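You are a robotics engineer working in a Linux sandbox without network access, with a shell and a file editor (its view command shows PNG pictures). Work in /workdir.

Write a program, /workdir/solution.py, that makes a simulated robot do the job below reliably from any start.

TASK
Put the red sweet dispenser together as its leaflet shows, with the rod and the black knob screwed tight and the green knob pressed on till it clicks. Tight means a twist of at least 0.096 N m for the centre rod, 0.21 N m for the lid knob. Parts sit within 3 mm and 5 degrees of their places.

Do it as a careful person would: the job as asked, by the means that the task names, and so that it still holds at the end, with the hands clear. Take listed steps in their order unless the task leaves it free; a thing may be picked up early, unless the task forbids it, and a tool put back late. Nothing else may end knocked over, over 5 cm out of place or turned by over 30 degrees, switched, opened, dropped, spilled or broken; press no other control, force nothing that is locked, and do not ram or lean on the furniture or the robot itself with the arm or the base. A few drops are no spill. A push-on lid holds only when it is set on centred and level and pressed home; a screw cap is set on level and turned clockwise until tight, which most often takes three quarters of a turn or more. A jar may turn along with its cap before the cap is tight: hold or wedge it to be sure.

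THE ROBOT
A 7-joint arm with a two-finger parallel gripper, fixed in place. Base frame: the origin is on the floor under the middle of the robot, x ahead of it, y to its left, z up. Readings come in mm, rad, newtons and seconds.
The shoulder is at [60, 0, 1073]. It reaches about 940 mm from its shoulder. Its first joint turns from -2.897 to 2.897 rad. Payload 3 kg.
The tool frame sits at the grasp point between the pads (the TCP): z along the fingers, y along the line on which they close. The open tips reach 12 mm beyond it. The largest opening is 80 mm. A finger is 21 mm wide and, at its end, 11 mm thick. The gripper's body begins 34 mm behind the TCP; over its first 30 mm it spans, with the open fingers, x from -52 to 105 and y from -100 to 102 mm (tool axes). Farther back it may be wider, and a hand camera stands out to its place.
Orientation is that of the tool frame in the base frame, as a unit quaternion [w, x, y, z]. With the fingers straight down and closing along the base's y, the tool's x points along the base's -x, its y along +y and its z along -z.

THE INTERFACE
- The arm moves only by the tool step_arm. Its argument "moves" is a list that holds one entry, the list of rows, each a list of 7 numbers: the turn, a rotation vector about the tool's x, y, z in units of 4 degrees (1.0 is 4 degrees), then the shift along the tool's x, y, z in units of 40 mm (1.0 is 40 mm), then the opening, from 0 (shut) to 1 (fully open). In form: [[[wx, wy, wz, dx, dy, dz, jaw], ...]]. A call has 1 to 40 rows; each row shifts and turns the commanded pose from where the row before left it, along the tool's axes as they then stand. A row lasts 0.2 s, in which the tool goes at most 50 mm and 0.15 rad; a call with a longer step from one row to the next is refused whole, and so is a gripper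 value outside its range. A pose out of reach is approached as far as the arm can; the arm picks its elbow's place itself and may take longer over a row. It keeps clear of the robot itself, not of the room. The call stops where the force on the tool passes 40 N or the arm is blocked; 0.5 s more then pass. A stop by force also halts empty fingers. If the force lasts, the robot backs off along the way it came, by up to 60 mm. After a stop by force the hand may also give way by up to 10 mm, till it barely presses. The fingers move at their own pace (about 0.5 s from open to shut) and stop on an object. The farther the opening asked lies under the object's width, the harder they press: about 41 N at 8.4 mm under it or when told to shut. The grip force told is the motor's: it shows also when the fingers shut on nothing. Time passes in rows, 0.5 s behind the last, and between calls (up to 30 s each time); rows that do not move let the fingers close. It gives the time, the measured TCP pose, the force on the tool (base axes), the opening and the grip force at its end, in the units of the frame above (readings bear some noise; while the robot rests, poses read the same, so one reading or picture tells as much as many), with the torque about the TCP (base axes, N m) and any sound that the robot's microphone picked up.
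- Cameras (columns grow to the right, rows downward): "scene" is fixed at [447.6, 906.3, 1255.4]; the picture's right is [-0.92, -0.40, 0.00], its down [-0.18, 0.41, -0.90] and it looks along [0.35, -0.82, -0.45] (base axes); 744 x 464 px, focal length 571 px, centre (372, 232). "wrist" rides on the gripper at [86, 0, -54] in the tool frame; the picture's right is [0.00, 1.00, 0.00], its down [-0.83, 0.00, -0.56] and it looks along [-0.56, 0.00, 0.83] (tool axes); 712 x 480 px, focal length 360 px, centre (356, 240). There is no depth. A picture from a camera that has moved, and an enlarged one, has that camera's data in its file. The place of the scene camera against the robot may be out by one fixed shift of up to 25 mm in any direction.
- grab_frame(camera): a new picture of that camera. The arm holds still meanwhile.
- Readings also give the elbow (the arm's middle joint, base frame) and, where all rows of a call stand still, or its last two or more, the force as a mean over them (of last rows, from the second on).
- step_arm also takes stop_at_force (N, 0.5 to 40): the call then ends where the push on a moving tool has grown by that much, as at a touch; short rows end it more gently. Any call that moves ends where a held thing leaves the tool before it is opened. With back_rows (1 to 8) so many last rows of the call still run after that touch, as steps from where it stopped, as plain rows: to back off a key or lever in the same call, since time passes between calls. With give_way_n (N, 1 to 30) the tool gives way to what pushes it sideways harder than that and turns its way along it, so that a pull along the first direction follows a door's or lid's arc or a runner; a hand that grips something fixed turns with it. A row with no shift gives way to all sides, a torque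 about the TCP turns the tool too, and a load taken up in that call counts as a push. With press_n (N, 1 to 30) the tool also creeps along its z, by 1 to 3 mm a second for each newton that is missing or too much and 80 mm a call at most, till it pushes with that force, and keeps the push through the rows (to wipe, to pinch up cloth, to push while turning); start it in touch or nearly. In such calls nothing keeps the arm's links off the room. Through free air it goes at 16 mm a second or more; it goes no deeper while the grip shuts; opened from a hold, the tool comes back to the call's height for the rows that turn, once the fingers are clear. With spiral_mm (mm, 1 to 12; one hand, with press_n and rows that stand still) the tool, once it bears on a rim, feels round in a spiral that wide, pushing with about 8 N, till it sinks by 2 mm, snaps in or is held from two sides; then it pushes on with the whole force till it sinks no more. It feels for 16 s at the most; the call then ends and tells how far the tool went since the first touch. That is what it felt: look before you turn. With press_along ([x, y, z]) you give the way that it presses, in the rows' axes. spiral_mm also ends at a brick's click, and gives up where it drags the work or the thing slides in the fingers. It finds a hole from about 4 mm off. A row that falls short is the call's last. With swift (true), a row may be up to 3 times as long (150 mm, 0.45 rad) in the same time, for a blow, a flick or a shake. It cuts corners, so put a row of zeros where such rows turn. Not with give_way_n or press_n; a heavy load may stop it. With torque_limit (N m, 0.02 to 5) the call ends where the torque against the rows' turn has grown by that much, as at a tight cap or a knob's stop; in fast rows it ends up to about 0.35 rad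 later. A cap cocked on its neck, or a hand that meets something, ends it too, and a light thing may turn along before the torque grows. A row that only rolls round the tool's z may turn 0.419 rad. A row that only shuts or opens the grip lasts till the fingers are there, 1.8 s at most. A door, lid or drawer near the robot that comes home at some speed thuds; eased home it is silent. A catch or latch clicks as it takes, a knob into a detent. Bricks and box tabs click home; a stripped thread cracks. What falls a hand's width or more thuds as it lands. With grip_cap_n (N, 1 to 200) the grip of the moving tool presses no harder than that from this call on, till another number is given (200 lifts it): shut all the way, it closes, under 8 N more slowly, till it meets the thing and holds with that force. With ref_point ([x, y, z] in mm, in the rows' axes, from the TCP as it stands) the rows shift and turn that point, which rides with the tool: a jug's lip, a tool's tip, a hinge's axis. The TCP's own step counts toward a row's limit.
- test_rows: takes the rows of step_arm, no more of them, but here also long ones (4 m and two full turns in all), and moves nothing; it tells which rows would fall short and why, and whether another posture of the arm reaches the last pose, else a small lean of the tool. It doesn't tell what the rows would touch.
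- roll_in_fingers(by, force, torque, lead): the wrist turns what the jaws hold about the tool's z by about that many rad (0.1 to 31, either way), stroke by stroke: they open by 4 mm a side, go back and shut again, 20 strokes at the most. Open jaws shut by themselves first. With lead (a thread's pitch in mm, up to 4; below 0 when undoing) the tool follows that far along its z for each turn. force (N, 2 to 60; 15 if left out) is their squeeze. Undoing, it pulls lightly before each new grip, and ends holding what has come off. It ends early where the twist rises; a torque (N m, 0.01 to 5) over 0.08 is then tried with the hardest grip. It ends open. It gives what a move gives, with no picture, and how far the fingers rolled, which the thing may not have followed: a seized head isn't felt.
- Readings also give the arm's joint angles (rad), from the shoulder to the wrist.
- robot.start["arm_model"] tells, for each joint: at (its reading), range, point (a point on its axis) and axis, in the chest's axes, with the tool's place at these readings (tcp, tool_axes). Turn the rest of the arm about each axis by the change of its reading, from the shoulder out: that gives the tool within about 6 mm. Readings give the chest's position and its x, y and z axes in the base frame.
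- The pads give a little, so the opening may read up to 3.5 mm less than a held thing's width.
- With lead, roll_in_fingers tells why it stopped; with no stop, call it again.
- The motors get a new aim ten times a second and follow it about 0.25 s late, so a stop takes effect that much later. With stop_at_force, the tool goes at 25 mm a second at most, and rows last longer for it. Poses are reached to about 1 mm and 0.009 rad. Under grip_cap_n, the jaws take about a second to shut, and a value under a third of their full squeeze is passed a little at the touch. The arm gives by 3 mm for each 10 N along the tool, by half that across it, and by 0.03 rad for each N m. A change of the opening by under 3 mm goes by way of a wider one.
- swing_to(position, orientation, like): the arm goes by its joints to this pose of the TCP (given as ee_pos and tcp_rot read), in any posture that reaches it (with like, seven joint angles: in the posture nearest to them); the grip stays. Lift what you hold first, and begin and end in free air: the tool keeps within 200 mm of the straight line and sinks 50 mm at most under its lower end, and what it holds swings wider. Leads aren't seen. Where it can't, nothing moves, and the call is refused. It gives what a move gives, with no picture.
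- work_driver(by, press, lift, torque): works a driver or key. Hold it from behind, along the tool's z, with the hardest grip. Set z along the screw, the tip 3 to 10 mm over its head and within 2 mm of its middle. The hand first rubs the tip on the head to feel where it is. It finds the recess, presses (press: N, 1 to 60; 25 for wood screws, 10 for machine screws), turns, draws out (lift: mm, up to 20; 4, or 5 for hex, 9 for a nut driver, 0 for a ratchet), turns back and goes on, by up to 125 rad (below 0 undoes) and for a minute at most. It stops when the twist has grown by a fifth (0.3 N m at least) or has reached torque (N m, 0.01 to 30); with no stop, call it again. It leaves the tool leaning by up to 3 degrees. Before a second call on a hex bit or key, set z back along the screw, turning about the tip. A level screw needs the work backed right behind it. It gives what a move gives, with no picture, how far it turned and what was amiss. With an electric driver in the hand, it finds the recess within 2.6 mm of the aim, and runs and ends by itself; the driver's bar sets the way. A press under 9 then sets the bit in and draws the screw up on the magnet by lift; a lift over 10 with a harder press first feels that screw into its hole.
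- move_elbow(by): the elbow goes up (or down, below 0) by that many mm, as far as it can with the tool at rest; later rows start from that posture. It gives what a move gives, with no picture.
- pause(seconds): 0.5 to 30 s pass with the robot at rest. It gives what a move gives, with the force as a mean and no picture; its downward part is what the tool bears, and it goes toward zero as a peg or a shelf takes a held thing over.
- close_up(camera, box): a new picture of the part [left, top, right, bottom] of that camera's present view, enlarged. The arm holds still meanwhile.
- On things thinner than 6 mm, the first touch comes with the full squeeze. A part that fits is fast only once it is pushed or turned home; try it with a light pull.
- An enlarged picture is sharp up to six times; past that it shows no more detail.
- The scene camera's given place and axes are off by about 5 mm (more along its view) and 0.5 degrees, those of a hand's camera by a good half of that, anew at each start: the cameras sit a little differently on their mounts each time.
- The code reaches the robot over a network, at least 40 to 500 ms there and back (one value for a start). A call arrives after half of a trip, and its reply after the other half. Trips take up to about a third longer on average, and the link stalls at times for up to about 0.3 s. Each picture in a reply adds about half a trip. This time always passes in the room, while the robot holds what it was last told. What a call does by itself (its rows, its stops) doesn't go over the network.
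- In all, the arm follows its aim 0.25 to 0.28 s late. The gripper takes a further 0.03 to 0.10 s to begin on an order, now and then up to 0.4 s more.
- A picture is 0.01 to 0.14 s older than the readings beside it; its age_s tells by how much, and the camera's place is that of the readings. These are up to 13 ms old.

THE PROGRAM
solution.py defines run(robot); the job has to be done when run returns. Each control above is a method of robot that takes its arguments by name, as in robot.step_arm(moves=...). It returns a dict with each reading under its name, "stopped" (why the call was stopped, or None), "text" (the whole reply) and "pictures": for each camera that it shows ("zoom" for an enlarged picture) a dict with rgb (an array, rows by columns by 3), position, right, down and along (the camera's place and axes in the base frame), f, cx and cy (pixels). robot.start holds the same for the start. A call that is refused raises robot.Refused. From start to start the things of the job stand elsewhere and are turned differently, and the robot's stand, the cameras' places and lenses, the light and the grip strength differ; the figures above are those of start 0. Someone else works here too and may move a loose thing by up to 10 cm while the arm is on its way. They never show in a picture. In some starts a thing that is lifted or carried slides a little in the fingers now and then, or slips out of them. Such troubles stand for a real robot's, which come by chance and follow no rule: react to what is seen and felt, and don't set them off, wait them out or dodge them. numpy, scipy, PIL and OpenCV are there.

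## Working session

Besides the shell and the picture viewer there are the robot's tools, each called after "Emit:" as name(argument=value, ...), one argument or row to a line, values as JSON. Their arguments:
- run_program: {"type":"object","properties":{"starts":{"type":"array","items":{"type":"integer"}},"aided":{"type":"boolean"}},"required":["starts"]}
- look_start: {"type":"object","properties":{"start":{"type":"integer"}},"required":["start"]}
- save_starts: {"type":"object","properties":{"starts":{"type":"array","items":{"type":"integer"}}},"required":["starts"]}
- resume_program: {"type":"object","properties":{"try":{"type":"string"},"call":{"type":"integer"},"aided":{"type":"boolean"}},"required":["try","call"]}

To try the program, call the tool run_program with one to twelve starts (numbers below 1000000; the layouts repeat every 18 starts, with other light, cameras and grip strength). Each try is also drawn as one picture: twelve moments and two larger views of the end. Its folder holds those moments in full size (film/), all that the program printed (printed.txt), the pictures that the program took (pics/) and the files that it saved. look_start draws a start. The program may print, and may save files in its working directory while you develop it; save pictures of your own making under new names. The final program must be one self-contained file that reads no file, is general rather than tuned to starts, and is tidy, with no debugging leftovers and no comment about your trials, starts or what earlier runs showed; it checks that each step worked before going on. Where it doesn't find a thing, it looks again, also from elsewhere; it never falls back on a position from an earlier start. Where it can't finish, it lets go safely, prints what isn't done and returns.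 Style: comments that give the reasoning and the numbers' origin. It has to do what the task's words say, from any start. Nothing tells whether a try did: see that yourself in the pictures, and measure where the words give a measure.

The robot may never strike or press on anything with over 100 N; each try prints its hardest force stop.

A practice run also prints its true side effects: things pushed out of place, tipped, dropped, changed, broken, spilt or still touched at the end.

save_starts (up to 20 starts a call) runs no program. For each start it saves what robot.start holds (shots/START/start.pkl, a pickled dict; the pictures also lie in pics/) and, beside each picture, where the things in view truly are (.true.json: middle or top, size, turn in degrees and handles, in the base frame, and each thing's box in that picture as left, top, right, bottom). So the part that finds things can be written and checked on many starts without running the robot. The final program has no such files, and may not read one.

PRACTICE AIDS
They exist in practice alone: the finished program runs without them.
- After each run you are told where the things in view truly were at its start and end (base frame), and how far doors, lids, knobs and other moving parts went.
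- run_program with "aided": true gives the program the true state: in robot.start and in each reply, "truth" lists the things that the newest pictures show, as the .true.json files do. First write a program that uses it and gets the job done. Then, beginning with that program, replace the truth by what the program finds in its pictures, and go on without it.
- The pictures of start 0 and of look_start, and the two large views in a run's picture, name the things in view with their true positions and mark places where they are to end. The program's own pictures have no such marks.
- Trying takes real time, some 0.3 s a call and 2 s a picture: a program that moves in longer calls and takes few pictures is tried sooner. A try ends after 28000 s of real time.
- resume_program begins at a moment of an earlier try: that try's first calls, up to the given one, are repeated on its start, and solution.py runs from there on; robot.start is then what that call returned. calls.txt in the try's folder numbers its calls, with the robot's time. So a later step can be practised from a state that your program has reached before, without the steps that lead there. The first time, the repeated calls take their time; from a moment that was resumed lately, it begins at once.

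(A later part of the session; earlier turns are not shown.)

```bash
cd /workdir; cmp solution.py my/final_056.py && echo same; wc -l src/*.py; ls runs | tail -20; ls runs/056_start159 runs/056_start159/film; cat runs/056_start159/printed.txt; tail -30 runs/056_start159/calls.txt
```

```text
same
   288 src/a_geometry.py
   295 src/b_vision.py
   152 src/c_arm.py
   229 src/d_plan.py
   547 src/e_scene.py
   753 src/f_job.py
  2264 total
053_start150
054_start149
054_start152
054_start153
054_start154
055_start149
055_start152
055_start153
056_start158
056_start159
056_start160
056_start161
056_start162
056_start163
056_start164
056_start165
056_start166
056_start167
056_start168
056_start169
runs/056_start159:
calls.txt
film
film.png
pics
printed.txt
solution.py

runs/056_start159/film:
00_0s.png
01_35s.png
02_60s.png
03_122s.png
04_160s.png
05_205s.png
06_280s.png
07_420s.png
08_565s.png
09_769s.png
10_972s.png
11_1164s.png
Setback with the black knob: there is no free way.
Setback with the black knob: there is no free way.
Setback with the black knob: there is no free way.
Setback with the black knob: there is no free way.
Setback with the black knob: there is no free way.
Setback with the black knob: there is no free way.
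Setback with the black knob: there is no free way.
Setback with the black knob: there is no free way.
Setback with the black knob: there is no free way.
Setback with the black knob: there is no free way.
Not done: black knob, green knob, cup (10 setbacks with the black knob).
309 867.8 s step_arm
310 868.0 s close_up
311 871.1 s step_arm
312 871.2 s close_up
313 884.5 s close_up
314 897.0 s close_up
315 910.2 s close_up
316 920.2 s close_up
317 931.3 s close_up
318 942.7 s close_up
319 956.7 s close_up
320 971.3 s close_up
321 985.2 s close_up
322 998.6 s close_up
323 1013.6 s close_up
324 1028.6 s close_up
325 1043.9 s close_up
326 1059.1 s close_up
327 1074.3 s close_up
328 1089.6 s close_up
329 1104.9 s close_up
330 1120.4 s close_up
331 1135.5 s close_up
332 1153.7 s step_arm
333 1155.1 s step_arm
334 1157.8 s step_arm
335 1158.9 s step_arm
336 1160.5 s swing_to
337 1162.0 s swing_to
338 1163.6 s swing_to
```

```bash
cd /workdir; cat src/d_plan.py src/e_scene.py
```

```text
# ---------------------------------------------------------------- planning

SHOULDER = np.array([60.0, 0.0, 1073.0])
# From the arm model of robot.start: shoulder to elbow, elbow to wrist, the
# wrist's offset from the tool's axis, and the TCP's distance from that offset.
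UPPER_ARM, FOREARM, WRIST_OFFSET, HAND_LENGTH = 326.6, 392.8, 88.0, 207.0
ROLL_LIMITS = (-3.648, 2.077)       # the last joint; 0 has the camera on the robot's side
ROLL_MIDDLE = sum(ROLL_LIMITS) / 2


def dot(a, b):
    return (a * b).sum(-1, keepdims=True)


def posture(poses):
    """For tool poses: elbow, wrist, skew, last joint's angle, and strain.

    The elbow is taken to stay up. The wrist's place depends on the forearm's
    direction, and that on the wrist's place; a few rounds settle both. Skew is
    the sideways lean of a nearly straight wrist, for which the forearm has to
    spin. Strain is 1 at the end of the arm's range and 0 a safe margin before it.
    """
    x, z = poses[:, :3, 0], poses[:, :3, 2]
    wrist = flange = poses[:, :3, 3] - HAND_LENGTH * z
    for _ in range(4):
        span = length(wrist - SHOULDER)[:, None]
        out = unit((wrist - SHOULDER) * (1, 1, 0))
        rise = np.arcsin((wrist - SHOULDER)[:, 2:] / span)
        lift, drop = (np.arccos(np.clip((a * a + span * span - b * b) / (2 * a * span), -1, 1))
                      for a, b in ((UPPER_ARM, FOREARM), (FOREARM, UPPER_ARM)))
        elbow = SHOULDER + UPPER_ARM * (out * np.cos(rise + lift) + UP * np.sin(rise + lift))
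        pitch = rise - drop - 12.1 * DEG        # the forearm is cranked at the elbow
        side = np.cross(UP, out)
        hinge = np.cross(out * np.cos(pitch) + UP * np.sin(pitch), z)
        bend = dot(hinge, side)
        # With a straight wrist the hinge is undefined, and the elbow gives way instead.
        offset = unit(np.cross(z, hinge * np.tanh(bend / 0.1) + 0.05 * side))
        wrist = flange - WRIST_OFFSET * offset
    roll = np.arctan2(dot(np.cross(x, offset), z), -dot(x, offset))[:, 0]
    roll = ROLL_MIDDLE + wrap(roll - ROLL_MIDDLE)
    span, bend, sideways = span[:, 0], bend[:, 0], abs(dot(z, side))[:, 0]
    strain = 1 - np.min([(UPPER_ARM + FOREARM - span) / 11, (span - 200) / 40, (bend + 0.55) / 0.15,
                         np.maximum(bend / 0.25, (0.22 - sideways) / 0.1),
                         (roll - ROLL_LIMITS[0]) / 0.25, (ROLL_LIMITS[1] - roll) / 0.25], 0)
    return elbow, wrist, sideways * (bend < 0.2), roll, strain


def joints(pose):
    """Rough joint angles of the elbow-up posture; 14.6 and 26.7 degrees are the links' cranks."""
    elbow, wrist, _, roll, _ = (values[0] for values in posture(pose[None]))
    out, upper = unit((wrist - SHOULDER) * (1, 1, 0)), unit(elbow - SHOULDER)
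    lift = np.arctan2(upper @ out, upper[2]) - 14.6 * DEG
    bend = np.arccos(upper @ unit(wrist - elbow)) + 26.7 * DEG
    lean = np.arctan2(pose[:3, 2] @ out, -pose[2, 2])
    return np.array([bearing(wrist), lift, 0, bend, 0, np.pi - lift - bend - lean, roll])


def skin(low, high, step, gap):
    """Points on the faces of a box, each with the gap that it has to keep."""
    axes = [np.linspace(a, b, int(np.ceil((b - a) / step)) + 1) for a, b in zip(low, high)]
    points = np.stack(np.meshgrid(*axes), -1).reshape(-1, 3)
    points = points[((points == low) | (points == high)).any(1)]
    return np.c_[points, np.full(len(points), gap)]


# The hand in the tool frame, from the data sheet, pictures and touch: its body, the camera
# and the plug on its side as boxes; then as balls the body's round bulge, the camera's
# bracket and the last links.
HAND = np.vstack(
    [skin((-32, -102, -97), (32, 102, -37), 17, 3), skin((79, -14, -82), (109, 14, -49), 16, 3),
     skin((-32, -104, -150), (32, 104, -100), 35, 8),
     [(0, -53, -84, 55), (0, -27, -84, 54), (0, 0, -86, 54), (0, 27, -81, 54), (0, 53, -76, 55)],
     [(x, 0, -100 + 0.4 * (x - 30), 22) for x in (45, 60, 75)],
     [(42, -42, -125, 42), (0, 0, -125, 55), (0, 0, -150, 60), (0, 0, -180, 65), (0, 0, -215, 68),
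      (0, 0, -250, 68)]])
# The forearm as balls: share of the way from wrist to elbow, offset to the left, radius.
# Near the wrist it runs as a plate on the left side.
FOREARM_BALLS = np.array([(t, 0, 75) for t in np.linspace(0, 1, 8)]
                         + [(t, 80, 55) for t in (0, 0.12, 0.24, 0.36)])
# One finger from its pad's face outward: the tip, and the stem, which is twice as thick.
FINGER = np.vstack([skin((-10.5, 0, -3), (10.5, 12, 11), 11, 0),
                    skin((-10.5, 4, -25), (10.5, 24, -3), 11, 0)])


def hand_points(opening):
    """The hand with its fingers at this opening."""
    finger = FINGER + (0, opening / 2, 0, 0)
    return np.vstack([HAND, finger, finger * (1, -1, 1, 1)])


def clearance(poses, points, obstacles, most_strain=0.0):
    """For each tool pose, how near (mm) the points on the tool and the forearm come to anything.

    Out of reach counts as infinitely deep inside.
    """
    poses = np.array(poses)
    elbow, wrist, _, _, strain = posture(poses)
    nearest, reached = np.full(len(poses), -np.inf), strain < most_strain
    poses, elbow, wrist = poses[reached], elbow[reached, None], wrist[reached, None]
    placed = points[:, :3] @ poses[:, :3, :3].transpose(0, 2, 1) + poses[:, None, :3, 3]
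    left = unit(np.cross(poses[:, None, :3, 3] - wrist, poses[:, None, :3, 2]))
    forearm = wrist + FOREARM_BALLS[:, :1] * (elbow - wrist) + FOREARM_BALLS[:, 1:2] * left
    placed = np.hstack([placed, forearm])
    gaps = np.r_[points[:, 3], FOREARM_BALLS[:, 2]]
    nearest[reached] = np.min([(shape.distance(carry(inverse(pose), placed)) - gaps).min(1)
                               for shape, pose in obstacles], 0)
    return nearest


def bearing(point):
    return np.arctan2(point[1] - SHOULDER[1], point[0] - SHOULDER[0])


def polar(pose):
    """Bearing, radius and height about the shoulder, and yaw (unwrapped), pitch and roll."""
    point = pose[:3, 3]
    yaw, pitch, roll = Rotation.from_matrix((pose @ DOWN)[:3, :3]).as_euler("ZYX")
    yaw = wrap(yaw - bearing(point) + ROLL_MIDDLE) - ROLL_MIDDLE
    return np.array([bearing(point), length((point - SHOULDER)[:2]), point[2], yaw, pitch, roll])


def unpolar(values):
    angle, radius, height, yaw, pitch, roll = values
    return (shift(*SHOULDER[:2]) @ turn(z=angle) @ shift(radius, 0, height) @ turn(z=yaw)
            @ turn(y=pitch) @ turn(x=roll) @ DOWN)


def hops(corners):
    """The way through these polar corners as short hops, each a list of poses 20 mm apart.

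    A hop by the joints bulges by about 6 mm over 130 mm of reach or height, and
    hardly at all in bearing and yaw.
    """
    found = []
    for p, q in zip(corners, corners[1:]):
        count = int(np.ceil(length((q - p) * (150, 1, 1, 50, 250, 250)) / 130))
        travel = length((q - p) * (max(p[1], q[1]), 1, 1, 170, 250, 250))
        steps = int(np.ceil(travel / 20 / max(count, 1)))
        found += [[unpolar(p + (q - p) * (k + (i + 1) / steps) / count) for i in range(steps)]
                  for k in range(count)]
    return found


ROOM = 20.0     # the air that the hand keeps round itself where it can


def strain_allowed(pose):
    """On the way a part of the margin may be used up, and as much as the arm uses already."""
    return max(posture(pose[None])[4][0], 0) + 0.3


def ways_between(a, b):
    """Lists of polar corners from a to b: straight, then ever higher, then with a step aside.

    Going round the shoulder keeps a way in reach and the last joint inside its range.
    """
    ways = []
    for rise, radius in itertools.product((0, 30, 60, 100, 150, 220), (1e3, 680, 560, 500, 440)):
        ups = [np.r_[p[:2], max(a[2], b[2]) + rise, p[3:]] for p in (a, b)]
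        ins = [np.r_[p[0], min(p[1], radius), p[2:]] for p in ups]
        if radius < max(a[1], b[1]):
            ways += [[ups[0], *ins, ups[1]], ins]
        elif radius == 1e3:
            ways.append(ups)
    # Where a lean would fold the wrist too far on the way, the hand goes upright in between.
    ways += [[p * (1, 1, 1, 1, 0, 0) for p in way] for way in ways]
    for step in itertools.product((-0.1, 0.1, -0.25, 0.25), (0, -100), (0, 60)):
        ways.append([p + np.r_[step, 0, 0, 0] for p in (a, b)])
    return [[a, *way, b] for way in [[]] + ways]


def open_route(start, goal, points, obstacles, dislike):
    """Hops from start to goal, each with its least clearance, or None.

    dislike rates places of the TCP in mm of room that are worth giving up to avoid them.
    """
    strain, ends = strain_allowed(start), np.array([start, goal])
    at_ends = clearance(ends, points, obstacles, strain)[:, None]
    if not np.isfinite(at_ends).all():
        return None
    best, best_shortfall = None, np.inf
    for way in map(hops, ways_between(polar(start), polar(goal))):
        if not way:
            return []
        poses = np.vstack(way)
        # Near the two ends there can't be more room than they have themselves.
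        away = length(poses[:, :3, 3] - ends[:, None, :3, 3])
        wanted = (at_ends - 2 + 0.2 * away).min(0).clip(max=ROOM)
        needed = (at_ends.clip(0, 3) - 4 + 0.04 * away
                  + (at_ends + 0.3 * away).clip(max=0)).min(0).clip(max=3)
        found = clearance(poses, points, obstacles, strain)
        shortfall = (max((wanted - found).max(), 0)
                     + max(dislike(poses[:, :3, 3]).max() - dislike(ends[:, :3, 3]).max() - 1.5, 0))
        if shortfall < best_shortfall and (found > needed).all():
            least = np.minimum(found, np.r_[at_ends[0], found[:-1]])
            least = np.minimum.reduceat(least, np.cumsum([0] + [len(hop) for hop in way[:-1]]))
            best, best_shortfall = list(zip(way, least)), shortfall
            if shortfall <= 0:
                break
    return best


def way_out(pose, points, obstacles):
    """Small shifts from a cramped pose to one with room: each frees the hand most, or lifts it."""
    steps = np.array([s for s in itertools.product((-6, 0, 6), (-6, 0, 6), (0, 6)) if any(s)])
    strain = strain_allowed(pose)
    poses, room = [pose], clearance([pose], points, obstacles, strain)[0]
    while room < ROOM and len(poses) < 40:
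        onward = [shift(*step) @ poses[-1] for step in steps]
        found = clearance(onward, points, obstacles, strain)
        k = np.argmax(found + 0.1 * steps[:, 2])
        if found[k] < min(room, 2) - 0.2:
            break
        poses.append(onward[k])
        room = found[k]
    return poses


def route(start, goal, points, obstacles, dislike):
    """As open_route; where that finds none, the hand first works free of what hems in its ends."""
    way = open_route(start, goal, points, obstacles, dislike)
    if way is None:
        out, back = (way_out(end, points, obstacles) for end in (start, goal))
        way = open_route(out[-1], back[-1], points, obstacles, dislike)
        if way is not None:
            return [(out, 0)] + way + [(back[::-1], 0)]
    return way


# ---------------------------------------------------------------- knowing where things are

TABLE_HEIGHT = 740.0    # a usual table; only the first guess, the pictures give the true height
BOARD_TOP = 12.0
FREE = np.array([4, 4, 4, 6, 6, 4])     # spreads for fit


class Part:
    """A part of the dispenser.

    width: the thickness of what the fingers grip; floor: the height on the part
    that their tips stay above; wall: the radius of the wall, if that is gripped.
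    seat: its foot's place on the dispenser; entry: the height at which its foot
    first meets the dispenser. thread: the height at which its thread catches;
    torque: what it is screwed to. sure: the lowest match that counts as seeing it.
    """

    def __init__(self, name, shape, width, floor, seat, entry, wall=0.0, thread=0.0, torque=0.0,
                 sure=0.6):
        self.name, self.shape, self.width, self.floor, self.wall = name, shape, width, floor, wall
        self.seat, self.entry, self.sure = shift(*seat), entry, sure
        self.thread, self.torque = thread, torque


ROD_TOP = 231.5
# In the leaflet's order. Seats and entries are the heights at which the parts bear on each other.
# The gear and the drum are held high, so that the palm clears the rim and the rod.
# The torques are a quarter or more over the 0.096 and 0.21 N m that are asked.
PARTS = [
    Part("gear", GEAR, 24, 7, (0, 0, 66), STUD_TOP),
    Part("wheel", WHEEL, 36, 15, (0, 0, 71), STUD_TOP),
    Part("guard", GUARD, 48, 3, (0, 0, 87.5), STUD_TOP),
    Part("rod", ROD, 18, 84, (0, 0, 104), STUD_TOP, thread=111, torque=0.14, sure=0.45),
    Part("drum", DRUM, 3, 95, (0, 0, 95.5), 104, wall=52.4, sure=0.45),
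    Part("lid", LID, 39, 10, (0, 0, 200), ROD_TOP),
    Part("black knob", BLACK_KNOB, 30, 2, (0, 0, 224), ROD_TOP, thread=227.5, torque=0.27),
    Part("green knob", GREEN_KNOB, 34, 4, (*PIN, 60), 71.5),
    Part("cup", CUP, 54, 15, (*TRAY_RING, 8), 12.4),
]


def spins(step, span=360):
    return [turn(z=a * DEG) for a in np.arange(-span / 2, span / 2 + (span < 360), step)]


def settled(shape, attitude):
    """The thing, turned like this, on a level surface with its middle above the origin."""
    low = carry(attitude, shape.hull - shape.middle)[:, 2].min()
    return shift(z=-low) @ attitude @ shift(*-shape.middle)


def flipped(shape, pose):
    """The pose with the thing's ends swapped."""
    return pose @ shift(*2 * shape.middle) @ turn(y=np.pi)


def stands_on_head(shape):
    """The rod can't, and the flat parts land as they are carried: with their hubs up."""
    return shape.tall and shape is not ROD


@cache
def rests(shape):
    """How a thing can rest: upright, on its side unless it is flat, and on its head.

    The drum looks the same either way up.
    """
    side = min((settled(shape, turn(y=a * DEG)) for a in range(80, 101)),
               key=lambda pose: carry(pose, shape.middle)[2])
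    head = flipped(shape, np.eye(4))
    return ([np.eye(4)] + [side] * shape.tall
            + [head] * (stands_on_head(shape) and shape is not DRUM))


def nearest_rest(shape, pose, surface):
    """The pose into which the thing would settle on a surface at this height."""
    rest = min(rests(shape), key=lambda r: abs(tilt(r) - tilt(pose)))
    spin = np.arctan2(pose[1, 2], pose[0, 2]) if tilt(rest) else heading(pose)
    return shift(*carry(pose, shape.middle)[:2], surface) @ turn(z=spin) @ rest


def turns_of(shape, rest):
    """Turns about the vertical that look different: by 6 mm at the thing's ends, or 20 degrees."""
    if shape is GUARD:
        return spins(20)
    if shape is BOARD:
        return spins(6, 180)
    return spins(min(6 / shape.middle[2] / DEG, 20)) if abs(rest[2, 2]) < 0.3 else [np.eye(4)]


def spread(shape, sizes):
    """Only the guard and the board show how they are turned about their axis."""
    return sizes * np.r_[np.ones(5), shape in (GUARD, BOARD)]


def sliding(pose):
    """Spreads for fit that let a thing at this pose only slide and spin on a level surface."""
< truncated lines 327-517 >
...t_match(TABLE_SIDES, [table], views,
                           np.arange(-300, 301, 6)[:, None] * table[:3, 1], 4)[1]
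        table = fit(TABLE_SIDES, table, views, np.array([0, 6, 0, 0, 0, 0]), windows=(5, 4, 3))
        self.places[TABLE] = self.places[SHELVING] = table
        cards = [table @ shift(100, 0, 5) @ s @ turn(y=LEAFLET_LEAN) for s in spins(2, 40)]
        score, card = best_match(LEAFLET, cards, views, grid(200, 6), 4)
        if score > 0.6:
            self.places[LEAFLET] = fit(LEAFLET, card, views, FREE / 2, windows=(6, 4, 3))

    def measure_dispenser(self):
        """Close pictures from five sides give its pose and the camera's offset on the hand."""
        views = []
        for yaw, lean, back, height in [(0, -20, 30, 220), (85, 0, 0, 140), (0, 0, 0, 140),
                                        (-85, 0, 0, 140), (0, 25, 0, 160)]:
            goal = (shift(*self.site[:3, 3]) @ turn(z=bearing(self.site[:3, 3]))
                    @ shift(-back, 0, height) @ hand(yaw * DEG, lean * DEG))
            if clearance([goal], hand_points(80), self.things())[0] > 10:
                views.append(self.look_from(goal))
                if len(views) == 1:
                    self.places[BASE] = best_match(BASE, [self.site @ s for s in spins(2, 16)],
                                                   views, grid(15, 1.5), 1)[1]
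        if len(views) < 4:
            raise Setback("there is no room round the dispenser")
        for _ in range(2):
            self.places[BASE] = calibrate(self.site, views)
        scores = [match(BASE, self.site, [view], slack=0.5)[0] for view in views]
        LOG("calibrated", show(self.site), self.arm.error[:3], self.arm.error[3:] / DEG, np.array(scores))
        SNAP(self, "calibrated", None, views, self.site)
        if min(scores) < 0.6:
            raise Setback("the pictures of the dispenser don't agree")
        self.places[TABLE][2, 3] = self.site[2, 3]
        return views

    def firm_parts(self):
        """The base and its parts with under 0.5 mm of play as one shape, and what may hide that."""
        layers = [(BASE, 0)] + [(p.shape, p.seat[2, 3]) for p in self.fitted
                                if p.shape in (ROD, DRUM, LID, BLACK_KNOB)]
        return stacked(layers), self.hiders(*(shape for shape, _ in layers))

    def track_dispenser(self, views):
        """Follows the dispenser, which stands loose, through small pushes.

        Tells whether it is still about there. A glance past a held part can
        tell that, but its many like rims make any wider search there unsafe.
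        """
        shape, hiders = self.firm_parts()
        seen = fit(shape, self.site, views, np.array([2, 2, 0, 0, 0, 1]), hiders)
        before, after = (
            match(shape, pose, views, slack=0.4, hiders=hiders, most=1200, least=0.03)[0]
            for pose in (self.site, seen))
        LOG("  site %.2f %.2f" % (before, after), show(inverse(self.site) @ seen)[[0, 1, 5]])
        if after > max(before + 0.04, 0.65):
            self.places[BASE] = seen
        return max(before, after) > 0.62

    def recover_dispenser(self):
        """Measures the dispenser anew from two sides, wherever within 110 mm it is now."""
        views, site = [], self.site
        for _ in range(2):
            views.append(self.look_at(self.firm_parts()[0], site, views, distance=280))
            shape, hiders = self.firm_parts()
            for reach, step, turns in [(111, 3, spins(4, 96)), (5, 0.7, spins(1, 6))]:
                site = best_match(shape, [site @ s for s in turns], views, grid(reach, step),
                                  0.7 * step, hiders, 500)[1]
            site = fit(shape, site, views, np.array([2, 2, 0, 0, 0, 1]), hiders)
            old, new = (match(shape, pose, views, slack=0.5, hiders=hiders, most=1200, least=0.1)[0]
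                        for pose in (self.site, site))
            LOG("  site anew %.2f %.2f" % (old, new), show(inverse(self.site) @ site)[[0, 1, 5]])
            if new > max(old + 0.02, 0.62):
                self.places[BASE] = site
            site = self.site
        SNAP(self, "anew", None, views, site)

    # ---- loose things

    def is_possible(self, shape, pose):
        """Whether the thing would rest on the table or on something there, and not inside it."""
        if tilt(pose) > 110 * DEG and not stands_on_head(shape):
            return False
        gap = self.gap(carry(pose, shape.hull), shape).min()
        return -5 < gap < BOARD_TOP + 3 and self.inset(carry(pose, shape.middle)) > 0

    def candidates(self, shape, views, ways, near=None):
        """(match, pose) of likely places where the thing rests in one of these ways, best first.

        With `near`, only as far from there as someone may have moved it (100 mm) and a little more.
        """
        spots = self.table_spots(8)
        if near is not None:
            spots = spots[length((spots - carry(near, shape.middle))[:, :2]) < 125]
        rough = []
        for rest in ways:
            attitudes = [t @ rest for t in turns_of(shape, rest)]
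            found = search(shape, attitudes, views, spots)
            if shape not in (BOARD, DRUM) and BOARD in self.places:
                on_board = spots[BOARD.distance(carry(inverse(self.places[BOARD]), spots)) < 1]
                found = search(shape, attitudes, views, on_board + BOARD_TOP * UP)[:3] + found
            rough += [(pose, len(attitudes)) for pose in found if self.is_possible(shape, pose)][:7]
        found, hiders = [], self.hiders(shape)
        for pose, count in rough:
            middle = shift(*carry(pose, shape.middle))
            turns = spins(90 / count, 360 / count) if count > 1 else [np.eye(4)]
            pose = best_match(shape, [middle @ t @ inverse(middle) @ pose for t in turns], views,
                              grid(7.5, 1.5), 1.2, hiders)[1]
            pose = fit(shape, pose, views, spread(shape, sliding(pose)), hiders, (2.5, 2, 1.5))
            # What shows in only one of many pictures is doubtful, and so is what has misled before.
            score = match(shape, pose, views, slack=1.2, hiders=hiders, least=len(views) / 4)[0]
            score -= 0.15 * sum(other is shape and apart(place, pose) < 25
                                for other, place in self.mirages)
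            if self.is_possible(shape, pose):
                found.append((score, pose))
        return sorted(found, key=lambda f: -f[0])

    def likeliest(self, shape, views, near=None, toppled=False):
        """(match, pose) of the best candidate; a toppled one has to fit better than one upright."""
        found = self.candidates(shape, views, rests(shape)[:1], near)
        if toppled and not (found and found[0][0] > 0.85):
            found += [(score - 0.04, pose)
                      for score, pose in self.candidates(shape, views, rests(shape)[1:], near)]
        LOG("  likeliest", NAMES[shape], [(round(s, 2), show(inverse(self.site) @ p)[:3].round().tolist(), round(tilt(p) / DEG)) for s, p in sorted(found, key=lambda f: -f[0])[:3]])
        return max(found, key=lambda f: f[0], default=(0.0, None))

    def note_all(self, views, lost=None):
        """Notes every loose thing anew. Those with a colour come first: they can't be mistaken."""
        loose = [BOARD] + [p.shape for p in PARTS if p not in self.fitted]
        self.places = {shape: pose for shape, pose in self.places.items() if shape not in loose}
        for shape in sorted(loose, key=lambda s: (s is lost, s.colour is None, s is BLACK_KNOB)):
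            score, pose = self.likeliest(shape, views, toppled=shape is lost)
            if score > 0.35:
                self.places[shape] = pose

    def rest_pose(self, shape, pose, views):
        """The match and pose of a free fit; what rests level on table or board is held to that."""
        hiders = self.hiders(shape)
        pose = fit(shape, pose, views, spread(shape, FREE), hiders, (3, 2, 1.5, 1, 0.8, 0.6))
        LOG("  free", show(inverse(self.site) @ pose))
        for surface in self.site[2, 3] + np.array([0, BOARD_TOP]):
            rest = nearest_rest(shape, pose, surface)
            if (abs(tilt(rest) - tilt(pose)) < 6 * DEG
                    and length(carry(rest, shape.middle) - carry(pose, shape.middle)) < 3):
                pose = fit(shape, rest, views, spread(shape, sliding(rest)), hiders)
        score = match(shape, pose, views, slack=0.7, hiders=hiders)[0]
        return score * self.is_possible(shape, pose), pose

    def any_attitude(self, shape, pose, views, places=None):
        """The best (match, pose) with the thing's axis pointing any way.

        It is sought near pose, or at the shifts that `places` gives for each attitude.
        """
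        middle, found = shift(*carry(pose, shape.middle)), []
        own = turn(z=heading(pose)) @ shift(*-shape.middle)
        near = np.vstack([grid(12, 3) + z * UP for z in range(-6, 16, 3)])
        for slant in np.arange(0, 181, 15) * DEG:
            poses = [middle @ spin @ turn(y=slant) @ inverse(spin) @ own
                     for spin in spins(360 / max(1, int(24 * np.sin(slant))))]
            if places:
                tried = [best_match(shape, [p], views, places(p), 3, most=60, least=1)
                         for p in poses]
                poses = [max(tried, key=lambda f: f[0])[1]]
            rough = best_match(shape, poses, views, near, 2, self.hiders(shape), 60)[1]
            found.append(self.rest_pose(shape, rough, views))
        return max(found, key=lambda f: f[0])

    def search_dispenser(self, shape):
        """Notes where on the dispenser the thing fits best, should it have fallen onto that."""
        views = []
        for _ in range(3):
            views.append(self.look_at(self.firm_parts()[0], self.site, views, distance=260))
        body = stacked([(BASE, 0)] + [(p.shape, p.seat[2, 3]) for p in self.fitted
                                      if not p.seat[:2, 3].any()])
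        # A map of its heights, out to the tray's end (144 mm) and the longest part beyond that.
        reach, step = 240, 2
        ground = grid(reach, step)
        relief = np.max([z * (body.distance(ground + z * UP) < 0.5)
                         for z in range(0, 250, step)], 0).reshape(2 * reach // step + 1, -1)
        spots = grid(150, 4)
        spots = spots[body.distance(spots + UP) < 0]
        rim = shape.hull[length(shape.hull[:, :2]) > 0.8 * shape.hull[:, 0].max()]
        rim = rim[thinned(len(rim), 60)]

        def perches(pose):
            """Shifts that rest the thing's rim on the dispenser, one for each spot."""
            x, y, z = np.moveaxis(carry(inverse(self.site) @ pose, rim) + spots[:, None], -1, 0)
            below = relief[tuple(np.rint((v + reach) / step).astype(int) for v in (y, x))]
            return (spots + (below - z).max(1)[:, None] * UP) @ self.site[:3, :3].T

        score, pose = self.any_attitude(shape, self.site, views, perches)
        SNAP(self, "perch", next(p for p in PARTS if p.shape is shape), views, pose)
        LOG("perch", round(score, 2), show(inverse(self.site) @ pose)[:3], round(tilt(pose) / DEG), TRUE(next(p for p in PARTS if p.shape is shape), pose))
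        if score > 0.35:
            self.places[shape] = pose

    def right_way_round(self, shape, pose, views):
        """The drum's two ends are alike, and a knob's differ only by the hole in its foot."""
        ends = [pose, flipped(shape, pose)]
        if shape is DRUM:
            return min(ends, key=tilt)
        if shape not in (BLACK_KNOB, GREEN_KNOB):
            return pose

        def facing(view, end):
            foot = end[None, :3, 3]
            shown = view.shows(foot) & unhidden(foot, view.eye, self.hiders(shape))
            return shown[0] * unit(end[:3, 3] - view.eye) @ end[:3, 2]

        def best_sight():
            return max((facing(view, end), k, i)
                       for k, view in enumerate(views) for i, end in enumerate(ends))

        while best_sight()[0] < 0.3 and len(views) < 5:
            views = views + [self.look_at(shape, pose, views, margin=25)]
        _, k, i = best_sight()
        brightness = views[k].image.mean(2)
        centre, ring = (brightness.take(views[k].pixels(carry(ends[i], arc(radius, 0.6)[0])))
                        for radius in (1.5, 9))
        LOG("  hole", best_sight(), np.median(centre) / np.percentile(ring, 25))
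        # A hole has two thirds of the brightness round it at most, a plain top all of it.
        return ends[i] if np.median(centre) < 0.83 * np.percentile(ring, 25) else ends[1 - i]

    def inspect(self, part):
        """Measures the part from two sides; tells whether it was found near its last place."""
        shape, pose = part.shape, self.places[part.shape]
        views = [self.look_at(shape, pose)]
        stayed = match(shape, pose, views, grid(4, 1), 1.2, self.hiders(shape)).max()
        score, elsewhere = self.likeliest(shape, views, pose, toppled=stayed < part.sure + 0.15)
        if score > stayed + 0.1:
            pose = self.places[shape] = elsewhere
        views.append(self.look_at(shape, pose, views, margin=25))
        pose = best_match(shape, [pose], views, grid(8, 1), 1.0, self.hiders(shape))[1]
        score, pose = self.rest_pose(shape, pose, views)
        if score < part.sure + 0.2 or tilt(pose) > 0:
            views.append(self.look_at(shape, pose, views, margin=25))
            score, pose = self.rest_pose(shape, pose, views)
            other = self.any_attitude(shape, pose, views)
            score, pose = other if other[0] > score + 0.03 else (score, pose)
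        # The dispenser's rim can pass for one end of the drum, which is half of its edges.
        by_rim = shape is DRUM and length((carry(pose, shape.middle) - self.site[:3, 3])[:2]) < 60
        found = score > part.sure + 0.17 * by_rim
        if found:
            pose = self.right_way_round(shape, pose, views)
        SNAP(self, "inspect", part, views, pose)
        LOG("inspect", part.name, round(stayed, 2), round(score, 2), show(inverse(self.site) @ pose)[:3], round(tilt(pose) / DEG), TRUE(part, pose))
        if found:
            self.places[shape] = pose
        else:
            self.mirages.append((shape, self.places[shape]))
        return found

    def locate(self, part):
        """The part's pose, from close by. If it is gone, dispenser and table are searched."""
        for attempt in range(6):
            if attempt in (1, 4):
                self.search_dispenser(part.shape)
            elif attempt:
                self.note_all(self.survey(), lost=part.shape)
            for _ in range(2):
                with suppress(Setback):     # the place may be one that the camera can't get at
                    if part.shape in self.places and self.inspect(part):
                        return self.places[part.shape]
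        raise Setback("it isn't to be seen")
```

```bash
cd /workdir; sed -n 96,290p src/e_scene.py
```

```text
def sliding(pose):
    """Spreads for fit that let a thing at this pose only slide and spin on a level surface."""
    plumb = np.arange(3) == abs(pose[2, :3]).argmax()
    return np.r_[3 * ~plumb, 4 * plumb]


def overview(angle):
    """A drawn-in tool pose at this bearing, 85 mm above the finished dispenser."""
    return unpolar([angle, 400, TABLE_HEIGHT + 330, 0, 0, 0])


class Scene:
    """What is known of the table and the things on it, and the ways of looking at them."""

    def __init__(self, arm):
        self.arm = arm
        self.places = {}        # shape: pose, for all that isn't in the hand or in the dispenser
        self.fitted = []        # the parts that are in their places
        self.load = None        # (shape, pose in the tool frame) of what the hand holds
        self.mirages = []       # (shape, pose) where a close look showed nothing

    @property
    def site(self):
        return self.places[BASE]

    def things(self, *but):
        known = list(self.places.items()) + [(p.shape, self.site @ p.seat) for p in self.fitted]
        return [thing for thing in known if thing[0] not in but]

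    def hiders(self, *but):
        held = [(self.load[0], self.arm.pose @ self.load[1])] if self.load else []
        return self.things(TABLE, *but) + [h for h in held if h[0] not in but]

    def bulk(self):
        """Points on the hand and on what it holds."""
        points = hand_points(max(self.arm.width, 80 * self.arm.jaw))
        if self.load:
            hull = carry(self.load[1], self.load[0].hull)
            points = np.vstack([points, np.c_[hull, np.zeros(len(hull))]])
        return points

    def gap(self, points, *but):
        """How far each point is from the nearest thing."""
        return np.min([shape.distance(carry(inverse(pose), points))
                       for shape, pose in self.things(*but)], 0)

    def room(self):
        """How near the arm and what it holds are to anything now."""
        return clearance([self.arm.aim], self.bulk(), self.things(), np.inf)[0]

    def inset(self, points):
        """How far inside the table's edges these points are."""
        local = carry(inverse(self.places[TABLE]), points)[..., :2]
        return (TABLE.boxes[0, 1, :2] - abs(local)).min(-1)

    def exposure(self, points):
        """A part is best carried low and over the table, where a fall does it no harm."""
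        return bool(self.load) * ((35 - self.inset(points)).clip(0) / 3 + points[:, 2] / 25)

    def unwind(self):
        """Rows can turn the wrist over, which suits no planned way. Higher up it can swing back."""
        arm = self.arm
        for _ in range(6):
            if abs(arm.reply["joint angles"][4]) > 2:
                arm.follow([shift(z=50) @ arm.aim], rest=1, stop_at_force=6)
                arm.swing_to(arm.aim, self.room() - 3)
                LOG("  unwind", arm.reply["joint angles"], arm.pose[:3, 3])

    def go(self, goal):
        """Moves through free air."""
        self.unwind()
        way = route(self.arm.aim, goal, self.bulk(), self.things(), self.exposure)
        if way is None:
            raise Setback("there is no free way")
        for poses, room in way:
            # Rows run straight, but let the elbow wander till a joint meets its end.
            # So where there is room the arm goes by its joints, into a known posture.
            # Where it is tight the hand feels its way; 8 N would shift the dispenser.
            if not (room > 15 and self.arm.swing_to(poses[-1], room - 3)
                    or self.arm.follow(poses, 45, 0.14, rest=1, stop_at_force=6)):
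                raise Setback(self.arm.reply["stopped"] or "the arm fell short")

    # ---- where to look from

    def vantages(self, targets, distances):
        """Tool poses with 25 mm of air that have one of the targets just above the fingers."""
        poses = np.array([shift(*target) @ hand(bearing(target) + yaw * DEG, lean * DEG)
                          @ shift(*-carry(MOUNT, (0, -0.1 * distance, distance)))
                          for target in targets for distance in distances
                          for yaw in (-70, -35, 0, 35, 70) for lean in (-25, -12, 0, 15)])
        points = self.bulk() if self.load else hand_points(80)
        return poses[clearance(poses, points, self.things()) > 25]

    def look_from(self, vantage, *ball):
        """A picture from there, past open fingers unless they hold something."""
        self.go(vantage)
        if not self.load and self.arm.jaw < 1:
            self.arm.grip(80)
        return self.arm.look(*ball)

    def sees(self, tool, points, *but):
        x, y, depth = carry(inverse(tool @ MOUNT), points).T
        framed = (abs(x) < 0.9 * depth) & (y > -0.6 * depth) & (y < 0.25 * depth)
        return framed & unhidden(points, carry(tool, MOUNT[:3, 3]), self.things(TABLE, *but))

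    def effort(self, poses):
        """The way to these poses in mm, with a turn of 1 rad taken as 100 mm."""
        here = polar(self.arm.aim)
        return np.array([length((polar(p) - here) * (600, 1, 1, 100, 100, 100)) for p in poses])

    def table_spots(self, step):
        """Points on the free part of the table, as far as the arm reaches."""
        spots = self.places[TABLE][:3, 3] + grid(510, step)
        spots = spots[(self.inset(spots) > 0) & (length(spots - SHOULDER) < 980)]
        for shape in (BASE, LEAFLET):
            if shape in self.places:
                local = carry(inverse(self.places[shape]), spots + 5 * UP)
                spots = spots[shape.distance(local) > 8]
        return spots

    def survey(self):
        """Pictures that between them show nearly every spot of the table twice."""
        spots = self.table_spots(40) + 10 * UP
        targets = self.table_spots(170)
        poses = self.vantages(targets + np.random.uniform(-40, 40, targets.shape) * (1, 1, 0),
                              (300, 420))
        seen = np.array([self.sees(p, spots) & (length(spots - carry(p, MOUNT[:3, 3])) < 520)
                         for p in poses])
        wanted, views = np.where(seen.any(0), 3.0, 0), []
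        while len(views) < 6 and (seen @ wanted).max() > 0.06 * len(spots):
            k = np.argmax(seen @ wanted * (1 - self.effort(poses) / 2500))
            views.append(self.look_from(poses[k]))
            wanted[seen[k]] = np.where(wanted[seen[k]] > 1, 1, 0)
            seen[length(poses[:, :3, 3] - poses[k, :3, 3]) < 100] = False
        return views

    def look_at(self, shape, pose, others=(), margin=None, distance=230):
        """A picture from where the thing shows best, and from another side than the other views.

        With a margin (mm) it is enlarged to the thing and that much round it.
        """
        middle = carry(pose, shape.middle)
        points = carry(pose, shape.hull[thinned(len(shape.hull), 40)])
        poses = self.vantages([middle], (distance + shape.radius / 2, 1.4 * distance))
        if not len(poses):
            raise Setback("there is no place to look from")
        rays = np.array([carry(p, MOUNT[:3, 3]) for p in poses]) - middle
        merit = (np.array([self.sees(p, points, shape).mean() for p in poses])
                 - self.effort(poses) / 2500 - length(rays) / 800)
        for view in others:
            merit += np.minimum(length(unit(rays) - unit(view.eye - middle)), 0.5)
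        ball = [middle, shape.radius + margin] if margin else []
        return self.look_from(poses[merit.argmax()], *ball)

    # ---- the dispenser and the furniture

    def reddest(self, views):
        """Where a column of the dispenser's size would be shown, and red, in all views."""
        column = Shape(colour="red", core=[arc(r, z) for r in (25, 50) for z in (15, 45, 75, 95)])
        spots = (*SHOULDER[:2], TABLE_HEIGHT) + grid(900, 12)
        spots = spots[length((spots - SHOULDER)[:, :2]) < 900]
        return spots[np.prod([colour_share(column, np.eye(4), [view], spots, most=80)
                              * view.shows(spots + 50 * UP) for view in views], 0).argmax()]

    def find_dispenser(self):
        """Finds the dispenser from a high, drawn-in pose; returns the picture."""
        self.places = {TABLE: shift(600, 0, TABLE_HEIGHT + 140)}    # stands for all that is unknown
        scene = [View(self.arm.robot.start["pictures"]["scene"], np.zeros(6))]
        first = bearing(self.reddest(scene))
        for angle in [first, first, 0.0, 0.8, -0.8]:
            view = self.look_from(overview(angle))
            red = shift(*self.reddest(scene + [view]))
            # The lid may widen the red patch by its own 118 mm. It also has the dispenser's
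            # radius, and so matches by up to 0.7; the dispenser itself does by about 0.9.
            score, site = best_match(BASE, [red @ s for s in spins(5)], [view], grid(117, 3), 2)
            if score > 0.75:
                self.places = {BASE: fit(BASE, site, [view], sliding(site), windows=(4, 3, 2, 2))}
                return view
            scene = []
        raise Setback("the dispenser isn't to be seen")

    def find_furniture(self, views):
        """The dispenser faces the table's front, and the leaflet stands somewhere behind it."""
        table = self.site
        # Lines on the floor look like the table's front edge, so the nearest clear edge counts.
        for ahead in range(100, -151, -50):
            score, pose = best_match(TABLE_FRONT, [self.site @ s for s in spins(1, 40)], views,
                                     np.arange(ahead, ahead + 51, 3)[:, None] * self.site[:3, 0], 4)
            if score > 0.7:
                table = fit(TABLE_FRONT, pose, views, np.array([6, 0, 0, 0, 0, 2]),
                            windows=(6, 4, 3))
                break
        table = best_match(TABLE_SIDES, [table], views,
                           np.arange(-300, 301, 6)[:, None] * table[:3, 1], 4)[1]
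        table = fit(TABLE_SIDES, table, views, np.array([0, 6, 0, 0, 0, 0]), windows=(5, 4, 3))
```

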